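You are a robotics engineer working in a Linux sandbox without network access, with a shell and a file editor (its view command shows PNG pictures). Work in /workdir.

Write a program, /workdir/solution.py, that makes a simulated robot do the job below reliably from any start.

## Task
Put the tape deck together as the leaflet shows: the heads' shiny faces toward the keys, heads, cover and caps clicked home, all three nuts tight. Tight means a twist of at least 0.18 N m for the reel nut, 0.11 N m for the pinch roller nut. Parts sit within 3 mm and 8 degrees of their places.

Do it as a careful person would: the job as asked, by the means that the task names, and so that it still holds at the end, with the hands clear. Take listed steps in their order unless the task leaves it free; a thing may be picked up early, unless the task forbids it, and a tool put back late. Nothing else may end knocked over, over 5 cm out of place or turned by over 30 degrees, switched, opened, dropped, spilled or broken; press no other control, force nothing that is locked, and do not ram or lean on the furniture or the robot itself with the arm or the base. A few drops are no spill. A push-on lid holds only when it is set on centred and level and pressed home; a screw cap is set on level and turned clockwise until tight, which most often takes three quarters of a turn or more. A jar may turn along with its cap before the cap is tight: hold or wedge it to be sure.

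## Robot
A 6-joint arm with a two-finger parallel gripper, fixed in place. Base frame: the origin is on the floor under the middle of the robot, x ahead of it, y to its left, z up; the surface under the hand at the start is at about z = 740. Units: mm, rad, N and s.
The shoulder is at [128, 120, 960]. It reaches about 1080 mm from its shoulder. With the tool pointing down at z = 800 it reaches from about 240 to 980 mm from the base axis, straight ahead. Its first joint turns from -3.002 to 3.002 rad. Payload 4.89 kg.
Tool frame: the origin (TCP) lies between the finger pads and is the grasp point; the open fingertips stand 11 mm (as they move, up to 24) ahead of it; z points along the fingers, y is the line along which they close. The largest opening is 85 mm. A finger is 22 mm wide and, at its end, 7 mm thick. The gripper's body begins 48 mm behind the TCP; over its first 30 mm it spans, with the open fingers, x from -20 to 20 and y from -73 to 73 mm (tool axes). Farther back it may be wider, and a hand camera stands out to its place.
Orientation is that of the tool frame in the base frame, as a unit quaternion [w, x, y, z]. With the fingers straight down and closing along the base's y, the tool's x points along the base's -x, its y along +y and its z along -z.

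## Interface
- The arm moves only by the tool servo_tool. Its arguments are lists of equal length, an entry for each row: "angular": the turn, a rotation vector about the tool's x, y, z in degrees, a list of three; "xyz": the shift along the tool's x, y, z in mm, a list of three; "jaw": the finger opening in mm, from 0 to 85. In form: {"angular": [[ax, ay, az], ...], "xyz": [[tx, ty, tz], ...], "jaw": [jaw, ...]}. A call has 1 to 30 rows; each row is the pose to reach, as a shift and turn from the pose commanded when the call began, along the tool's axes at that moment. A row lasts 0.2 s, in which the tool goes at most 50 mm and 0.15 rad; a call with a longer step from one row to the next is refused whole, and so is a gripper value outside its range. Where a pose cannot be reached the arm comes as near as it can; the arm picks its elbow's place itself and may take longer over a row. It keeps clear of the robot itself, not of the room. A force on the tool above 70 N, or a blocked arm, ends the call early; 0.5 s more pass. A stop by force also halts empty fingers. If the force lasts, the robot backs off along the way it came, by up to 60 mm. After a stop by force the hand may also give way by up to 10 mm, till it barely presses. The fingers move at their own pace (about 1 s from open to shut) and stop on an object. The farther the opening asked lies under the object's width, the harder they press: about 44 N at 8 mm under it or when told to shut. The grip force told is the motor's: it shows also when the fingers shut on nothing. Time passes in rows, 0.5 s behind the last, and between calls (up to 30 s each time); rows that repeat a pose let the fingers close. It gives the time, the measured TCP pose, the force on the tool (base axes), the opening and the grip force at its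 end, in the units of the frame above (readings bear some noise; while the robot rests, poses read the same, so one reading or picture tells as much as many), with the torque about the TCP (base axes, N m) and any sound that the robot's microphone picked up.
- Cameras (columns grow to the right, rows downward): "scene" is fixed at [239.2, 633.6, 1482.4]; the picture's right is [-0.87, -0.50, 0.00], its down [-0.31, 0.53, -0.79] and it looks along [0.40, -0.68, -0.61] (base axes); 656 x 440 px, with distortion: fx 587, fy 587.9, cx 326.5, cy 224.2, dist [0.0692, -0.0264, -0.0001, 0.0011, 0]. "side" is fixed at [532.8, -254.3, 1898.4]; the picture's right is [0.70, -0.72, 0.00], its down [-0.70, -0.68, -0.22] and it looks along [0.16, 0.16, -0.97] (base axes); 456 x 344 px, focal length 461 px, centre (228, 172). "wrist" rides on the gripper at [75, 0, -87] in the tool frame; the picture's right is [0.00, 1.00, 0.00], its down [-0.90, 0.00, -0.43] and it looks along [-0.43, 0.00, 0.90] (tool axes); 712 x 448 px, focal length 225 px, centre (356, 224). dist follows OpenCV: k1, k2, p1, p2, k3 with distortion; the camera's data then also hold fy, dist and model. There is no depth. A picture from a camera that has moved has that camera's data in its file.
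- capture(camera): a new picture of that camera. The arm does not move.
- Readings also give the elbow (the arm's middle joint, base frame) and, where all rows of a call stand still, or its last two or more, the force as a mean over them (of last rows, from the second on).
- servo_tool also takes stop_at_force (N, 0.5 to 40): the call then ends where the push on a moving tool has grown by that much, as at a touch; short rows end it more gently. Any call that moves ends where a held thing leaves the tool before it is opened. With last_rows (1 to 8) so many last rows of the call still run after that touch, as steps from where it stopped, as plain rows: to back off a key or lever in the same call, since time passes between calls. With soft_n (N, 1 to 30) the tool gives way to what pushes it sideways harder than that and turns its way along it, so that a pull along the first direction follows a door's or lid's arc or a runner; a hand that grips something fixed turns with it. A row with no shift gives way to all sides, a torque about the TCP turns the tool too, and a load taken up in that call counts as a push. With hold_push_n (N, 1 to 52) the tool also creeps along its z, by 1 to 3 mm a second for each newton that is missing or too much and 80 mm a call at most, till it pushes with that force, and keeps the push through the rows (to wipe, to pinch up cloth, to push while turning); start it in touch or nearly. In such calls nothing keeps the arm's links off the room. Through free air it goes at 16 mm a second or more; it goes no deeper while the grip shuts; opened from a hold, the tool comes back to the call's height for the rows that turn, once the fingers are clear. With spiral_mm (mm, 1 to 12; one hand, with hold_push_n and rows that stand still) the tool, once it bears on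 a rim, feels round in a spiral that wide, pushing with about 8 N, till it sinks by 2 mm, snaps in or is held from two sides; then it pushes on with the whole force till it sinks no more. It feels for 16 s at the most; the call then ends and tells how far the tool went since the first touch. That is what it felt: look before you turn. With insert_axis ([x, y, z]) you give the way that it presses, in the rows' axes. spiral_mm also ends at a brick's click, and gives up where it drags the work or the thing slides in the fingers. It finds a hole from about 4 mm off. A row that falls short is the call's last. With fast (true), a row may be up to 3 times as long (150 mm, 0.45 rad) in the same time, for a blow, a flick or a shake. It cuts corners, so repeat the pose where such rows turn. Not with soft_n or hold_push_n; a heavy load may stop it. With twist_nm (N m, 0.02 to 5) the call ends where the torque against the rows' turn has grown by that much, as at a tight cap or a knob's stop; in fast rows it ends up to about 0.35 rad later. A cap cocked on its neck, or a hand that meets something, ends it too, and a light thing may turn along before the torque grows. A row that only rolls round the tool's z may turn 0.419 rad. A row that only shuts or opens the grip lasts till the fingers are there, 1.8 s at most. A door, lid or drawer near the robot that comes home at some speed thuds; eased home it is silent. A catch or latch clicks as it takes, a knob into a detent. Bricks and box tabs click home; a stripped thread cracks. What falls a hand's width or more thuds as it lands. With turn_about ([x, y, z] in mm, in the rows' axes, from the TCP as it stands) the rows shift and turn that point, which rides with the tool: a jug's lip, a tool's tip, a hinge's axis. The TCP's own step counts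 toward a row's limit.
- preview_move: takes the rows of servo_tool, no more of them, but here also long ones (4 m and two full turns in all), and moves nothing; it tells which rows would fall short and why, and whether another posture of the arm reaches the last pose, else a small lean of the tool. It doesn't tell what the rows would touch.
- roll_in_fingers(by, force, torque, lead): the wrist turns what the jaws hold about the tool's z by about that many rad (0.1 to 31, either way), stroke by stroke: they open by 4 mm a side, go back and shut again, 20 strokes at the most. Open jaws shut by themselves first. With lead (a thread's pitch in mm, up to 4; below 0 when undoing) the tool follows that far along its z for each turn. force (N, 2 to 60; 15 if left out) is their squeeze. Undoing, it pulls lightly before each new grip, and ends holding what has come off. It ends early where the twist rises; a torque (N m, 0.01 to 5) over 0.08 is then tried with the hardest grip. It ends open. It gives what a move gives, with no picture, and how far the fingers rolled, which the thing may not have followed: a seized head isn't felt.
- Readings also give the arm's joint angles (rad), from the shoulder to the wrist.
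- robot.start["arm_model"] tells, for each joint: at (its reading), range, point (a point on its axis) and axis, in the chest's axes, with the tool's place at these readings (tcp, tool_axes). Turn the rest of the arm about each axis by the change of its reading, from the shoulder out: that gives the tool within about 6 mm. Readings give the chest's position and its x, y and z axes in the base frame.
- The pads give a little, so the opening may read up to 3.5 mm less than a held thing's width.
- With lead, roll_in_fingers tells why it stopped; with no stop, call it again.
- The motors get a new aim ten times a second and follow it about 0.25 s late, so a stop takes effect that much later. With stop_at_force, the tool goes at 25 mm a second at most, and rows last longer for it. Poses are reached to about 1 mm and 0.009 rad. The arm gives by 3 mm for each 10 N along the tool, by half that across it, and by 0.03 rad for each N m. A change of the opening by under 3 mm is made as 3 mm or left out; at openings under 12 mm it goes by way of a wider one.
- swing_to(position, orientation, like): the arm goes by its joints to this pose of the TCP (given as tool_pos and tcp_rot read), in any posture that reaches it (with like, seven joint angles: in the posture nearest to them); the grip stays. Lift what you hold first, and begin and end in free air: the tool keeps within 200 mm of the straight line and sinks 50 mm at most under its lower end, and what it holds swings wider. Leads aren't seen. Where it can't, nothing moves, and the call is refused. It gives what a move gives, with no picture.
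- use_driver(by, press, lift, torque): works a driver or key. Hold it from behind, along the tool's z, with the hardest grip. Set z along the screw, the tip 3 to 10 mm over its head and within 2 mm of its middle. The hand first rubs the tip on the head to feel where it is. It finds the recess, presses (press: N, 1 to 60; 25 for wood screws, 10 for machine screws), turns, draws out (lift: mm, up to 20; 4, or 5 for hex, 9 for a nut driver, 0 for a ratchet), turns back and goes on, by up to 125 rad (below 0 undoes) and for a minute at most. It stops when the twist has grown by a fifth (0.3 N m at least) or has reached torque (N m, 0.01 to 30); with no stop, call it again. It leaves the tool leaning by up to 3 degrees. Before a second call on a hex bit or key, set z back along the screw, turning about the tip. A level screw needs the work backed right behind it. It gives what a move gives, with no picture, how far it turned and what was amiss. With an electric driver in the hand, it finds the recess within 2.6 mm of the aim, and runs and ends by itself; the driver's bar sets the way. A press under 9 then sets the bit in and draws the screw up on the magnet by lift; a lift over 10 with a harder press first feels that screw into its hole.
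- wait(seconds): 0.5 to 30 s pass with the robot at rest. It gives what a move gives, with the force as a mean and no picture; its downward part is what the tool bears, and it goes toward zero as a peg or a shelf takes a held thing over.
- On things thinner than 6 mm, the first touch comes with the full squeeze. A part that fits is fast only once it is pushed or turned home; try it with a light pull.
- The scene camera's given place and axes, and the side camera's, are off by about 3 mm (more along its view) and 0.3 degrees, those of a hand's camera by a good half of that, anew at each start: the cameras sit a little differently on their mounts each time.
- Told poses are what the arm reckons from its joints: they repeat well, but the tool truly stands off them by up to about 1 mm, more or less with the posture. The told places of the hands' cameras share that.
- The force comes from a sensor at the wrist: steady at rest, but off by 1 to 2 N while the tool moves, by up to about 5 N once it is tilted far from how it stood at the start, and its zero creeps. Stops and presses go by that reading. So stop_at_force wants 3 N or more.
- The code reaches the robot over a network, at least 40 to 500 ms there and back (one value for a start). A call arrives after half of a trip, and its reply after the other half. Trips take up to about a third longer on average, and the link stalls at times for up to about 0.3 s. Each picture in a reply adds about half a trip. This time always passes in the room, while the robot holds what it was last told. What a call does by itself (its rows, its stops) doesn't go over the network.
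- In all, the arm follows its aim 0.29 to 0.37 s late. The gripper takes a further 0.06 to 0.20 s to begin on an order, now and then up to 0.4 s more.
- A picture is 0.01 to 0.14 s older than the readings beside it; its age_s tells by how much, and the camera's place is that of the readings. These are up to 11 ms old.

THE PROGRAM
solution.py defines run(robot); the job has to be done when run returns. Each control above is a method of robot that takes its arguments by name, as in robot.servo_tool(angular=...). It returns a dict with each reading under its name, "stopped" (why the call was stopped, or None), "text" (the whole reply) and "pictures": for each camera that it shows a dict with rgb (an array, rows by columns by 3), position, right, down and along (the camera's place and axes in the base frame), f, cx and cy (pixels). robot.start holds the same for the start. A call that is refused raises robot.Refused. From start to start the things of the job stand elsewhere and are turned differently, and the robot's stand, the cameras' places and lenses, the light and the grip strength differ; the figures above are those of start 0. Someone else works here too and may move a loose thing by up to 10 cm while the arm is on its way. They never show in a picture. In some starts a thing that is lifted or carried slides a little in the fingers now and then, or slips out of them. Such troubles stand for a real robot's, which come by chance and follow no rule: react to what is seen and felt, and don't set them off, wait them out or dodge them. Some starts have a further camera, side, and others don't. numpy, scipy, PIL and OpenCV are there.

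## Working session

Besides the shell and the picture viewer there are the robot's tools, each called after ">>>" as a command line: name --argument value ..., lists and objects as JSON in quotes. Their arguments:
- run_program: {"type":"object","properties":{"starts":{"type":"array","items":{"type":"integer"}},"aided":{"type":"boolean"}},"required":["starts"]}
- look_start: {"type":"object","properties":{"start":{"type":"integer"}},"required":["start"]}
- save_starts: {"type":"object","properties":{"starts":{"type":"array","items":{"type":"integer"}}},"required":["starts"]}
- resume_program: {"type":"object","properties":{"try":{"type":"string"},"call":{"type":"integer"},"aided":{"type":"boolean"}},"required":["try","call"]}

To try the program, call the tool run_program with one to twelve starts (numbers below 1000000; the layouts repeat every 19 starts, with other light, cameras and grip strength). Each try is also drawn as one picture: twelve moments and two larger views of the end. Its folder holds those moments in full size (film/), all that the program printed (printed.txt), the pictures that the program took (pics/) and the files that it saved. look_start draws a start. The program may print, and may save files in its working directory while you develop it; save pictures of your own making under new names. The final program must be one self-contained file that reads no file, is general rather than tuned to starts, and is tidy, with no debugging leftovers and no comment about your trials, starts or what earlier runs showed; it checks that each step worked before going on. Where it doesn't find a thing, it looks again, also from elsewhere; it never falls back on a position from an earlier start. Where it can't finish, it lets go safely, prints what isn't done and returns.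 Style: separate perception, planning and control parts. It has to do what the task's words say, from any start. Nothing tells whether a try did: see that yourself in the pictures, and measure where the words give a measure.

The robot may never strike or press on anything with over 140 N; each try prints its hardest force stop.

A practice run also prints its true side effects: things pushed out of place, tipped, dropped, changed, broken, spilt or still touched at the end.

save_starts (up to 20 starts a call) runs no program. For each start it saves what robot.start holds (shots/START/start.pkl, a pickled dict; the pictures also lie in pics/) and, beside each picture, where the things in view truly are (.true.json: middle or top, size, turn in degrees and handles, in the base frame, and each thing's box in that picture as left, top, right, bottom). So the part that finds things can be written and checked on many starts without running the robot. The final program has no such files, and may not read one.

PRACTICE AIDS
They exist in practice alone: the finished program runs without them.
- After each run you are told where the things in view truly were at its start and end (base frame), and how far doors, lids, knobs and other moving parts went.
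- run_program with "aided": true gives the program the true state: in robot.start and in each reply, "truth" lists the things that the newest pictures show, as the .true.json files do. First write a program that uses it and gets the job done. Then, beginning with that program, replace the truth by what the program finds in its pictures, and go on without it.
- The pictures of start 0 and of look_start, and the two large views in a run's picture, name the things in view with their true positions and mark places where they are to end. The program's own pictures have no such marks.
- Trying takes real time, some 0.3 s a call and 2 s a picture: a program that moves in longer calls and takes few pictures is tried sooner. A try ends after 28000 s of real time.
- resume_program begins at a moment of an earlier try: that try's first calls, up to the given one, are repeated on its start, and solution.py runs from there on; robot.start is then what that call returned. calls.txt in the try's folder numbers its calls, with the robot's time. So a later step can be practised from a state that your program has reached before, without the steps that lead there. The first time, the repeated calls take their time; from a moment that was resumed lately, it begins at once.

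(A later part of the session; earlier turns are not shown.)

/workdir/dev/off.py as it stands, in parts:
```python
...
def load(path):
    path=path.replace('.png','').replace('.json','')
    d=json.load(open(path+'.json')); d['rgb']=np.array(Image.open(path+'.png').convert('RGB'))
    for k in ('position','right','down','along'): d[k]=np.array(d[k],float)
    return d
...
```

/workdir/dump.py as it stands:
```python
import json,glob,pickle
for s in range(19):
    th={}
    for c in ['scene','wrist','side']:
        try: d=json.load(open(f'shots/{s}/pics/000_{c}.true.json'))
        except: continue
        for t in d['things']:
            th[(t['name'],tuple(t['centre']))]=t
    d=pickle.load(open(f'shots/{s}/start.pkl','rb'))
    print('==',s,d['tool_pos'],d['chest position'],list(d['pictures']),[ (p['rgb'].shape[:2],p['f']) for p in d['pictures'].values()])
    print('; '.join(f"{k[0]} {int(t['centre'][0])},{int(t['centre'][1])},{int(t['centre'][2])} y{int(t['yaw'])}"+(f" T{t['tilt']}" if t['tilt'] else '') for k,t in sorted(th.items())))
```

View /tmp/m.png

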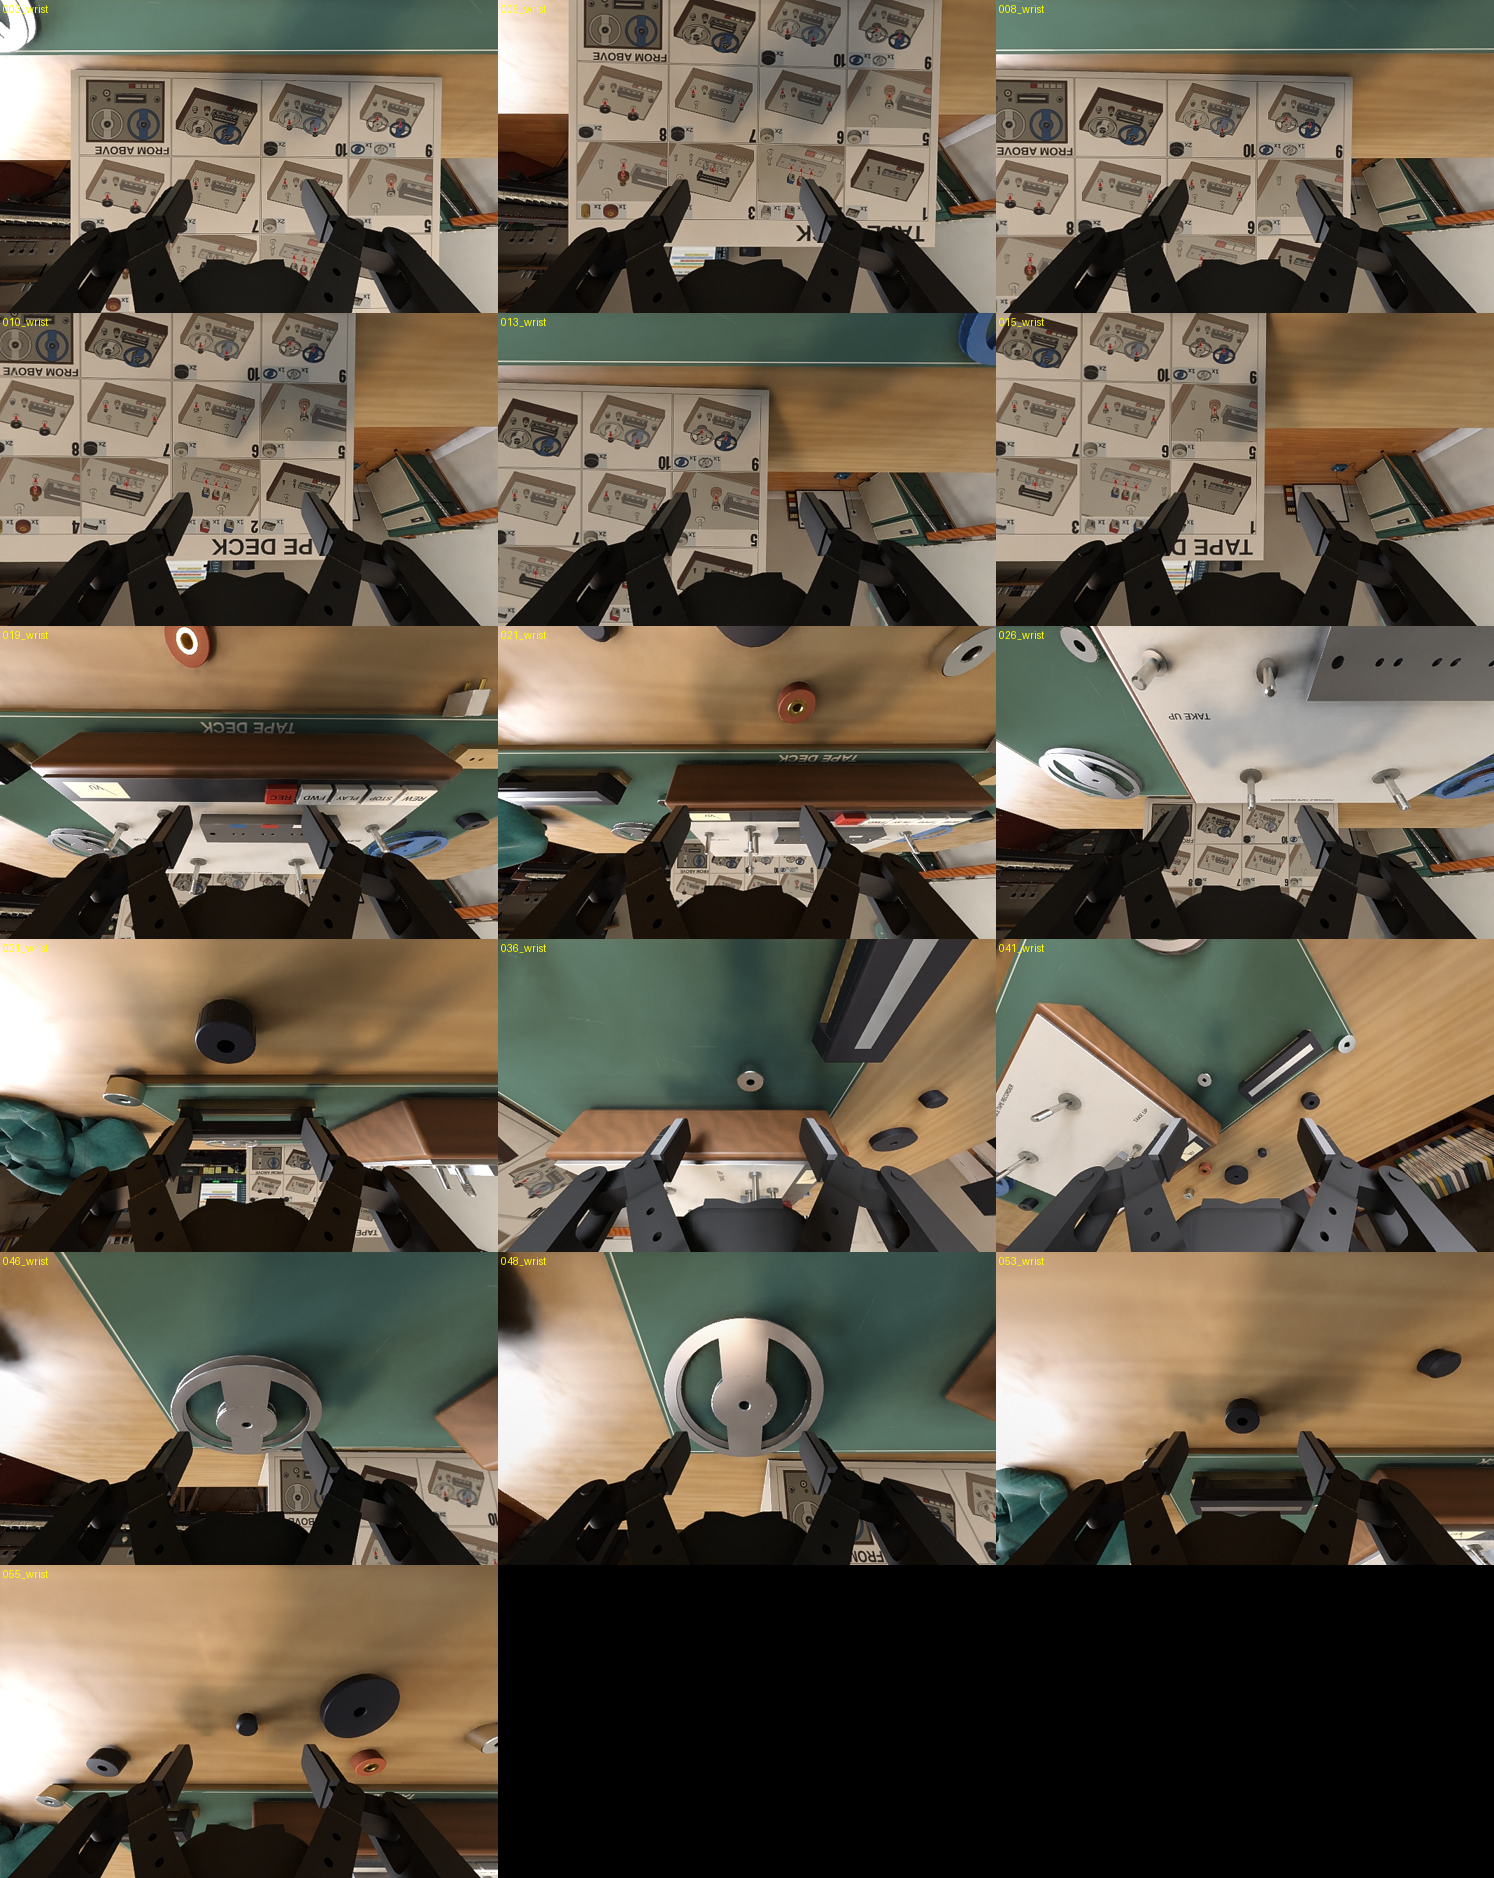

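```bash
cd /workdir; python - <<'E'
import pickle,numpy as np
for s in (0,3,9):
    d=pickle.load(open(f'shots/{s}/start.pkl','rb'))
    print(s,d['tool_pos'],d['tcp_rot'],d['joint angles'],d['chest position'],d['chest axes'])
    if s<4: print(d['arm_model'])
for s in range(19):
    d=pickle.load(open(f'shots/{s}/start.pkl','rb')); print(s,d['tool_pos'],d['chest position'],list(d['pictures']),d['pictures']['wrist']['f'],d['pictures']['scene']['position'])
E
python dump.py | head -30 | cut -c1-400
```

```text
0 [560.7, -127.3, 1015.3] [0.0, 0.0, 1.0, 0.0] [-0.511, 0.066, 0.0, 1.834, 1.901, 1.571, -0.511] [-0.0, 0.1, 960.1] [[1.0, -0.0002, 0.0], [0.0002, 1.0, 0.0], [0.0, 0.0, 1.0]]
{'at': [-0.51103, 0.0658, 0.0, 1.83434, 1.90049, 1.57097, -0.51086], 'range': [[-2.96706, 2.96706], [-1.65806, 1.95477], [0.0, 0.0], [0.03491, 2.86234], [-1.15192, 4.76475], [-2.96706, 2.96706], [-3.05433, 3.05433]], 'point': [[60.0, 0.0, 0.0], [127.5, 120.4, 0.0], [127.5, 120.4, 0.0], [87.8, -7.6, 424.1], [411.3, -189.0, 297.3], [473.4, -78.2, 297.3], [560.7, -127.2, 197.3]], 'axis': [[0.0, 0.0, 1.0], [0.4891, 0.8722, 0.0], [0.0, 0.0, 0.0], [0.4891, 0.8722, 0.0], [-0.4891, -0.8722, 0.0], [-0.8722, 0.4891, -0.0004], [0.0002, -0.0004, -1.0]], 'slides': [False, False, False, False, False, False, False], 'tcp': [560.7, -127.2, 55.3], 'tool_axes': [[-1.0, 0.0002, -0.0002], [0.0002, 1.0, -0.0004], [0.0002, -0.0004, -1.0]]}
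3 [307.7, 531.6, 1107.7] [0.0, 0.0, 1.0, 0.0] [0.904, 0.19, 0.0, 1.452, 1.641, 1.571, 0.904] [0.0, 0.1, 960.0] [[1.0, 0.0, 0.0], [0.0, 1.0, 0.0], [0.0, 0.0, 1.0]]
{'at': [0.90408, 0.18972, 0.0, 1.45176, 1.64131, 1.57062, 0.90373], 'range': [[-2.96706, 2.96706], [-1.65806, 1.95477], [0.0, 0.0], [0.03491, 2.86234], [-1.15192, 4.76475], [-2.96706, 2.96706], [-3.05433, 3.05433]], 'point': [[60.0, 0.0, 0.0], [-48.5, 85.3, 0.0], [-48.5, 85.3, 0.0], [104.1, 67.3, 417.4], [345.8, 374.6, 389.7], [246.0, 453.1, 389.7], [307.8, 531.7, 289.7]], 'axis': [[0.0, 0.0, 1.0], [-0.7859, 0.6183, 0.0], [0.0, 0.0, 0.0], [-0.7859, 0.6183, 0.0], [0.7859, -0.6183, 0.0], [-0.6183, -0.7859, 0.0001], [-0.0002, 0.0, -1.0]], 'slides': [False, False, False, False, False, False, False], 'tcp': [307.8, 531.7, 147.6], 'tool_axes': [[-1.0, -0.0003, 0.0002], [-0.0003, 1.0, 0.0], [-0.0002, 0.0, -1.0]]}
9 [543.2, -96.1, 1011.9] [0.0, 0.0, 1.0, 0.0] [-0.471, 0.01, 0.0, 1.901, 1.911, 1.571, -0.471] [0.1, 0.0, 960.1] [[1.0, 0.0, 0.0], [0.0, 1.0, 0.0], [0.0, 0.0, 1.0]]
0 [560.7, -127.3, 1015.3] [-0.0, 0.1, 960.1] ['scene', 'wrist', 'side'] 225.3 [ 239.2  633.6 1482.4]
1 [472.7, -192.9, 1057.3] [-0.1, 0.1, 960.0] ['scene', 'wrist', 'side'] 225.3 [ 393.6  763.8 1483.9]
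2 [587.3, 59.3, 1061.9] [-0.0, -0.0, 960.1] ['scene', 'wrist', 'side'] 225.3 [ 309.1  840.3 1459.8]
3 [307.7, 531.6, 1107.7] [0.0, 0.1, 960.0] ['scene', 'wrist', 'side'] 225.3 [ 580.3 -154.5 1714.8]
4 [557.2, 59.0, 1067.5] [0.2, 0.2, 960.0] ['scene', 'wrist', 'side'] 225.3 [ 141.5 -668.2 1480.3]
5 [530.6, 180.6, 1072.6] [-0.0, -0.1, 960.0] ['scene', 'wrist', 'side'] 225.3 [ 191.3 -447.7 1745.5]
6 [397.8, 291.9, 1094.4] [-0.1, 0.3, 959.9] ['scene', 'wrist', 'side'] 225.3 [ 515.2  740.  1579.1]
7 [631.1, 70.4, 1043.2] [-0.1, -0.0, 960.1] ['scene', 'wrist', 'side'] 225.3 [-288.2  752.1 1445. ]
8 [412.4, 199.4, 1060.4] [-0.1, 0.0, 960.0] ['scene', 'wrist', 'side'] 225.3 [  45.2 -521.6 1489.4]
9 [543.2, -96.1, 1011.9] [0.1, 0.0, 960.1] ['scene', 'wrist', 'side'] 225.3 [ 267.4  560.5 1637.8]
10 [550.3, -90.5, 1058.1] [-0.0, 0.1, 960.0] ['scene', 'wrist', 'side'] 225.3 [ 219.7  599.9 1608.4]
11 [583.5, -60.3, 1069.1] [-0.1, -0.0, 960.1] ['scene', 'wrist', 'side'] 225.3 [ 294.7 -598.  1677.4]
12 [515.2, 11.7, 1118.0] [-0.1, 0.0, 959.9] ['scene', 'wrist', 'side'] 225.3 [  -2.1  642.2 1547.6]
13 [392.9, 437.4, 1033.2] [-0.2, -0.0, 960.1] ['scene', 'wrist', 'side'] 225.3 [  68.1 -589.7 1441.2]
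14 [383.4, -357.4, 1099.4] [-0.1, 0.2, 959.8] ['scene', 'wrist', 'side'] 225.3 [ 373.2 -628.8 1710.2]
15 [624.7, 19.1, 1120.3] [-0.1, 0.0, 960.0] ['scene', 'wrist', 'side'] 225.3 [ 299.6  432.2 1676. ]
16 [557.7, -55.6, 1115.6] [0.2, 0.1, 960.1] ['scene', 'wrist', 'side'] 225.3 [ 114.2 -530.9 1633.7]
17 [544.4, 110.7, 1085.7] [-0.0, 0.0, 960.0] ['scene', 'wrist', 'side'] 225.3 [ 332.2 -701.6 1630.1]
18 [564.5, 201.2, 1111.4] [0.1, -0.2, 960.0] ['scene', 'wrist', 'side'] 225.3 [ 182.   697.8 1486.4]
== 0 [560.7, -127.3, 1015.3] [-0.0, 0.1, 960.1] ['scene', 'wrist', 'side'] [((440, 656), 587.0), ((448, 712), 225.3), ((344, 456), 461.3)]
capstan sleeve 650,256,759 y-61; erase head 631,107,751 y180 T62; guide roller 565,-15,747 y-17; guide roller 646,-452,756 y-128; head cover 685,-360,767 y-90; pinch roller 598,-109,746 y12; playback head 585,137,748 y56 T90; record head 596,175,748 y-101 T90; reel nut 594,-369,748 y-121; reel nut 803,275,757 y-90; reel platter 535,-144,745 y98; reel platter 817,152,754 y-90; roller cap 551,-231,7
== 1 [472.7, -192.9, 1057.3] [-0.1, 0.1, 960.0] ['scene', 'wrist', 'side'] [((440, 656), 471.2), ((448, 712), 225.3), ((344, 456), 432.7)]
capstan sleeve 604,292,750 y-11; erase head 654,304,757 y62 T90; guide roller 601,-249,747 y52; guide roller 638,417,747 y-21; head cover 644,-421,757 y161; pinch roller 528,-210,746 y158; playback head 599,159,748 y-160 T90; record head 649,160,757 y82 T90; reel nut 633,-331,752 y91 T30; reel nut 950,203,757 y-11; reel platter 817,-242,754 y-90; reel platter 817,202,754 y-90; roller cap 573,118,7
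== 2 [587.3, 59.3, 1061.9] [-0.0, -0.0, 960.1] ['scene', 'wrist', 'side'] [((440, 656), 493.6), ((448, 712), 225.3), ((344, 456), 472.6)]
capstan sleeve 669,357,759 y88; erase head 663,288,757 y91 T90; guide roller 642,-329,752 y-32 T31; guide roller 687,533,747 y-27; head cover 547,-149,761 y-2 T90; pinch roller 603,-243,755 y36; playback head 598,384,757 y70 T90; record head 543,366,748 y-82 T90; reel nut 753,-265,757 y-90; reel nut 753,425,757 y-90; reel platter 767,-142,754 y-90; reel platter 767,302,754 y-90; roller cap 597,-29
== 3 [307.7, 531.6, 1107.7] [0.0, 0.1, 960.0] ['scene', 'wrist', 'side'] [((440, 656), 499.0), ((448, 712), 225.3), ((344, 456), 449.5)]
capstan sleeve 362,532,759 y-72; erase head 268,553,750 y-143 T65; guide roller 176,714,747 y-126; guide roller 813,109,747 y-170; head cover 704,194,767 y-45; pinch roller 505,106,746 y-168; playback head 344,443,748 y64 T90; record head 220,593,748 y119 T90; reel nut 338,727,757 y-45; reel nut 826,239,757 y-45; reel platter 435,650,754 y-45; reel platter 749,336,754 y-45; roller cap 308,626,755 
== 4 [557.2, 59.0, 1067.5] [0.2, 0.2, 960.0] ['scene', 'wrist', 'side'] [((440, 656), 530.8), ((448, 712), 225.3), ((344, 456), 454.0)]
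capstan sleeve 636,139,750 y-117; erase head 598,190,748 y-40 T90; guide roller 654,387,752 y171 T35; guide roller 677,-446,747 y-109; head cover 655,-328,761 y-25 T27; pinch roller 745,-275,755 y-90; playback head 674,160,757 y151 T90; record head 597,123,748 y49 T90; reel nut 707,-400,757 y87; reel nut 803,325,757 y-90; reel platter 594,-131,745 y-28; reel platter 817,202,754 y-90; roller cap 54
== 5 [530.6, 180.6, 1072.6] [-0.0, -0.1, 960.0] ['scene', 'wrist', 'side'] [((440, 656), 557.6), ((448, 712), 225.3), ((344, 456), 367.1)]
capstan sleeve 615,220,759 y77; erase head 580,287,748 y-80 T90; guide roller 635,-444,747 y106; guide roller 666,376,756 y-113; head cover 635,-310,767 y-90; pinch roller 640,-211,755 y-55; playback head 604,322,757 y-179 T90; record head 655,173,757 y4 T90; reel nut 583,-376,752 y-138 T28; reel nut 753,325,757 y-90; reel platter 458,-104,745 y-50; reel platter 767,202,754 y-90; roller cap 557,18
== 6 [397.8, 291.9, 1094.4] [-0.1, 0.3, 959.9] ['scene', 'wrist', 'side'] [((440, 656), 491.3), ((448, 712), 225.3), ((344, 456), 443.4)]
capstan sleeve 654,229,759 y-151; erase head 707,290,757 y20 T90; guide roller 633,-216,751 y82 T25; guide roller 648,403,756 y8; head cover 589,-56,757 y76; pinch roller 745,-225,755 y-90; playback head 712,350,757 y-20 T90; record head 599,250,748 y-180 T90; reel nut 756,-159,757 y90; reel nut 803,375,757 y-90; reel platter 817,-192,754 y-90; reel platter 817,252,754 y-90; roller cap 530,270,746
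== 7 [631.1, 70.4, 1043.2] [-0.1, -0.0, 960.1] ['scene', 'wrist', 'side'] [((440, 656), 504.3), ((448, 712), 225.3), ((344, 456), 453.2)]
capstan sleeve 241,701,759 y72; erase head 337,639,757 y-174 T90; guide roller 124,559,747 y139; guide roller 764,290,756 y-45; head cover 604,250,756 y-53 T180; pinch roller 489,303,746 y174; playback head 301,616,757 y-126 T90; record head 280,653,757 y-138 T90; reel nut 302,833,757 y-45; reel nut 758,205,748 y23; reel platter 399,756,754 y-45; reel platter 713,442,754 y-45; roller cap 283,547,7
== 8 [412.4, 199.4, 1060.4] [-0.1, 0.0, 960.0] ['scene', 'wrist', 'side'] [((440, 656), 557.3), ((448, 712), 225.3), ((344, 456), 377.6)]
capstan sleeve 507,232,750 y-158; erase head 531,288,749 y158 T90; guide roller 548,-222,756 y126; guide roller 550,452,747 y118; head cover 487,-26,755 y38 T29; pinch roller 551,-314,755 y-64; playback head 516,383,748 y104 T90; record head 491,167,748 y45 T90; reel nut 612,-395,748 y10; reel nut 703,375,757 y-90; reel platter 717,-192,754 y-90; reel platter 717,252,754 y-90; roller cap 572,223,7
== 9 [543.2, -96.1, 1011.9] [0.1, 0.0, 960.1] ['scene', 'wrist', 'side'] [((440, 656), 447.2), ((448, 712), 225.3), ((344, 456), 424.4)]
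capstan sleeve 477,184,750 y158; erase head 520,239,748 y102 T90; guide roller 419,-194,747 y-162; guide roller 429,386,747 y106; head cover 481,-145,756 y-153 T180; pinch roller 466,-79,746 y-6; playback head 612,217,757 y-100 T90; record head 508,304,748 y44 T90; reel nut 559,-378,753 y-152 T40; reel nut 703,375,757 y-90; reel platter 717,-192,754 y-90; reel platter 717,252,754 y-90; roller cap 
== 10 [550.3, -90.5, 1058.1] [-0.0, 0.1, 960.0] ['scene', 'wrist', 'side'] [((440, 656), 507.6), ((448, 712), 225.3), ((344, 456), 472.6)]
capstan sleeve 443,148,750 y54; erase head 555,162,757 y-30 T90; guide roller 439,-304,747 y152; guide roller 574,426,747 y121; head cover 474,-57,757 y87; pinch roller 519,-413,755 y-85; playback head 478,294,748 y26 T90; record head 448,198,748 y-102 T90; reel nut 653,-365,757 y-90; reel nut 653,325,757 y-90; reel platter 667,-242,754 y-90; reel platter 667,202,754 y-90; roller cap 425,-139,746 
== 11 [583.5, -60.3, 1069.1] [-0.1, -0.0, 960.1] ['scene', 'wrist', 'side'] [((440, 656), 504.0), ((448, 712), 225.3), ((344, 456), 431.8)]
capstan sleeve 645,175,759 y-90; erase head 523,171,748 y65 T90; guide roller 361,261,747 y-126; guide roller 612,-500,747 y-130; head cover 585,-360,767 y-90; pinch roller 498,-374,746 y141; playback head 511,111,748 y134 T90; record head 559,272,757 y-142 T90; reel nut 703,-415,757 y-90; reel nut 703,275,757 y-90; reel platter 717,-292,754 y-90; reel platter 717,152,754 y-90; roller cap 525,63,7
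== 12 [515.2, 11.7, 1118.0] [-0.1, 0.0, 959.9] ['scene', 'wrist', 'side'] [((440, 656), 587.0), ((448, 712), 225.3), ((344, 456), 390.1)]
capstan sleeve 550,325,759 y101; erase head 529,295,748 y-169 T90; guide roller 536,-309,752 y165 T29; guide roller 639,439,747 y-39; head cover 585,-310,767 y-90; pinch roller 505,-63,746 y-67; playback head 589,163,757 y26 T90; record head 621,299,757 y-91 T90; reel nut 443,-369,748 y-160; reel nut 703,325,757 y-90; reel platter 717,-242,754 y-90; reel platter 717,202,754 y-90; roller cap 457,13
== 13 [392.9, 437.4, 1033.2] [-0.2, -0.0, 960.1] ['scene', 'wrist', 'side'] [((440, 656), 519.9), ((448, 712), 225.3), ((344, 456), 448.1)]
capstan sleeve 496,310,750 y88; erase head 543,361,748 y-46 T90; guide roller 571,-71,747 y139; guide roller 604,388,756 y100; head cover 581,-252,756 y94 T90; pinch roller 586,-352,751 y122 T26; playback head 594,216,757 y168 T90; record head 554,161,748 y-135 T90; reel nut 518,-148,748 y94; reel nut 753,375,757 y-90; reel platter 767,-192,754 y-90; reel platter 767,252,754 y-90; roller cap 655,2
== 14 [383.4, -357.4, 1099.4] [-0.1, 0.2, 959.8] ['scene', 'wrist', 'side'] [((440, 656), 529.0), ((448, 712), 225.3), ((344, 456), 353.5)]
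capstan sleeve 587,190,750 y61; erase head 556,169,748 y-154 T90; guide roller 495,305,747 y72; guide roller 657,-337,756 y-53; head cover 557,-199,755 y-107 T29; pinch roller 628,-276,755 y-65; playback head 537,239,748 y-156 T90; record head 549,205,748 y180 T90; reel nut 649,-458,757 y156; reel nut 753,275,757 y-90; reel platter 767,-292,754 y-90; reel platter 767,152,754 y-90; roller cap 511,1
```

```bash
cd /workdir; cat dev/m1.py | head -60; echo ------; cat dev/m2.py | head -60; echo -----; cat dev/m3.py | head -50; cat dev/e3.py | head -30
```

```text
exec(open('../src/a_geometry.py').read()); exec(open('/tmp/pic.py').read())
from off import load, X0
import glob
M0=small_motion(X0)
def P0(r,ns=None):
    fs=sorted(glob.glob(f'../runs/{r}_start0/pics/*wrist.png'))[1:] if ns is None else [f'../runs/{r}_start0/pics/{n}_wrist' for n in ns]
    return [Picture(load(f),M0) for f in fs]
def fitp(pics,make,x,frame,mask=None):
    # make(x)->Shape with constant sample count
    x=np.array(x,float)
    for reach in (3,2,1.5,1.5,1.5,1.5):
        sh=make(x); A=[];b=[];w=[]
        for p in pics:
            m=match_edges(p,sh,frame,reach)
            if m is None: continue
            ok=p.project(m.points)[:,1]<250
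            from scipy.spatial import cKDTree
            idx=cKDTree(moved(frame,sh.edges[:,:3])).query(m.points)[1]
            J=[]
            for k in range(len(x)):
                d=x.copy(); d[k]+=1e-4; J.append((((make(d).edges[idx,:3]-sh.edges[idx,:3])@frame[:3,:3].T)*m.pulls).sum(1)/1e-4)
            A.append(np.array(J).T); b.append(m.offsets); w.append(match_weights(m,reach)*ok)
        A=np.concatenate(A);b=np.concatenate(b);w=np.concatenate(w)
        x+=np.linalg.solve(A.T@(A*w[:,None])+1e-3*np.eye(len(x)),A.T@(w*b))
    return np.round(x,2), round(float(np.sqrt((w*b*b).sum()/w.sum())),2)
def S(step=2.03):
    s=Shape([],step,hidden=[box((0,1),(0,1),(-999,-998))]); return s
if __name__=='__main__':
    pics=P0('005')
    D=pose([786,-70.5,749])@turn(Z,-90)
    C=lambda x:S().circle(x[3],x[2],x[0],x[1])
    for n,x in dict(hL=(-73,-53,69,2.7),hR=(33,-53,69,2.7),h=(-24.5,-53,69,1.7),sL=(-72,52,62,12),sR=(72,52,62,12),gL=(-125,-50,62,6),gR=(125,-50,62,6),cap=(65,-46,62,6),pin=(73,-72,62,7)).items(): print(n,*fitp(pics,C,x,D))
    Rr=lambda x:S().rectangle(x[:2],x[2:4],x[4])
    for n,x in dict(plate=(-82,42,-72,-34,69),w=(-55,-41,-70.5,-65.5,69),r=(-27,-13,-70.5,-65.5,69),b=(1,15,-70.5,-65.5,69),vu=(95,135,-112,-94,59),rec=(-35,-13,-111,-93,65),rew=(-135,-113,-111,-93,65),top=(-146,146,-90,116,59)).items(): print(n,*fitp(pics,Rr,x,D))
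------
exec(open('m1.py').read().split("if __name__")[0])
pics=P0('005')+P0('003',['007','009','011','014','025','033'])+P0('004',['026','019'])
D=pose([786,-70.5,749])@turn(Z,-90)
for n,x in dict(sL=(-72,52,12,4),sR=(72,52,12,4),gL=(-125.5,-50,6,3),gR=(125.5,-50,6,3),cap=(66,-46,6,3),pin=(74,-72,7,3)).items():
    print(n,*fitp(pics,lambda x:Shape([cylinder(x[2],(59,62),x[0],x[1])],2.03),x[:3],D), *fitp(pics,lambda x:Shape([cylinder(x[2],(64,81),x[0],x[1])],2.53),(x[0],x[1],x[3]),D))
pics=P0('003',['025','033','028','017','020','023','011','014'])+P0('004',['036','041','048','046','053','055','026'])
I=np.eye(4)
def ring(x): return Shape([cylinder(x[3],(x[5],x[2]),x[0],x[1])],2.03).circle(x[4],x[2],x[0],x[1])
for n,x in dict(pn=(724.5,-285,759,10,3,749),gr=(647,-452.5,763,12,3.5,749),gr2=(565.5,-15.5,754,12,3.5,740),sl=(651,255.5,769,7,3.3,749),pr=(598.5,-109.5,753,14,3.5,740),rn=(594.5,-369.5,757,14,4,740),pl=(818,151.5,759,27,4.3,749)).items():
    try: print(n,*fitp(pics,lambda y:ring([*y,x[5]]),x[:5],I))
    except Exception as e: print(n,e)
from off import *
save([plane(L0('003','011'),[0,0,759],[0,-1,0],[1,0,0],(250,310),(695,755),0.1),plane(L0('004','036'),[0,0,759],[0,-1,0],[1,0,0],(250,310),(695,755),0.1),plane(L0('004','026'),[0,0,759],[0,-1,0],[1,0,0],(250,310),(695,755),0.1)],'/tmp/a.png',3)
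-----
exec(open('m1.py').read().split("if __name__")[0])
from off import save
from PIL import Image
I=np.eye(4)
pics=P0('003',['011','033'])+P0('004',['036','041','026'])
print(fitp(pics,lambda x:S().circle(x[3],x[2],x[0],x[1]).circle(x[4],x[2],x[0],x[1]),(741.3,-268,763,10.3,3.2),I))
def head(x,T=None):
    back,joint,apex,hw,hh,pl,py,pr=x
    s=Shape([box((-hw,hw),(joint,back),(-hh,hh)),cylinder((hw,joint-apex),(-hh,hh),0,joint),cylinder(pr,(-hh-pl,-hh),-4.5,py),cylinder(pr,(-hh-pl,-hh),4.5,py)],1.53)
    return s
def overlay(p,sh,T,sc=8,w=32):
    c=p.project(T[:3,3]); x0,y0=int(c[0])-w,int(c[1])-w
    im=cv2.warpAffine(p.rgb,np.array([[sc,0,-x0*sc],[0,sc,-y0*sc]],float),(2*w*sc,2*w*sc),flags=cv2.INTER_CUBIC)
    e=sh.edges[sh.edges_seen(moved(inverse(T),[p.eye]))[1]]
    for q in (p.project(moved(T,e[:,:3]))-[x0,y0])*sc: cv2.circle(im,(int(q[0]),int(q[1])),1,(0,255,0),-1)
    return im
def fitT(pics,sh,T):
    for reach in (6,4,3,2,1.5,1.5):
        ms=[m for m in (match_edges(p,sh,T,reach) for p in pics) if m]
        A=np.concatenate([motion_rows(m,T) for m in ms]); b=np.concatenate([m.offsets for m in ms]); w=np.concatenate([match_weights(m,reach) for m in ms])
        T=T@small_motion(np.linalg.solve(A.T@(A*w[:,None])+np.diag([1,1,1,100,100,100]),A.T@(w*b)))
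    return T
if __name__=='__main__':
  pics=P0('003',['025','017','020','023'])
  sh=head((9,-4,-9,8,9,8,0,1.5)); ims=[]
  for c,az,side in (((593,175.5,748),169,-1),((588.5,135,748),146,1)):
    best=None
    for a in (az,az+180,-az,-az+180):
      for sd in (1,-1):
        T=pose(c)@turn(Z,a)@turn(Y,90)@turn(Z,0 if sd>0 else 180)
        T=fitT(pics,sh,T); sc=sum((m.strengths*m.lengths).sum() for m in (match_edges(p,sh,T,1) for p in pics))
        if best is None or sc>best[0]: best=(sc,T)
    T=best[1]; print(np.round(T,2)); ims+=[overlay(p,sh,T,7) for p in pics]
  save(ims,'/tmp/a.png',4)
def run(robot):
    x = X(robot)
    x.go([732,-70,950], down(0,0))
    for yaw in (0,-60,-120,-170,60,120):
        for pitch in (0,-22):
            p,R = view(x,[732,-70,817],yaw,pitch,175,8); print(p)
            if yaw==60 and pitch==0: x.go(p,down(-40,0))
            x.go(p,R); x.cap()
    x.go([732,-70,950], down(0,0))
    for y in (-150,10):
        for yaw,pitch in ((0,0),(-90,0),(90,0),(0,-20)):
            p,R = view(x,[850,y,817],yaw,pitch,185,8); print(p)
            x.go(p,R); x.cap()
    x.go([732,-70,950], down(0,0))
    print(x.last['text'])
```

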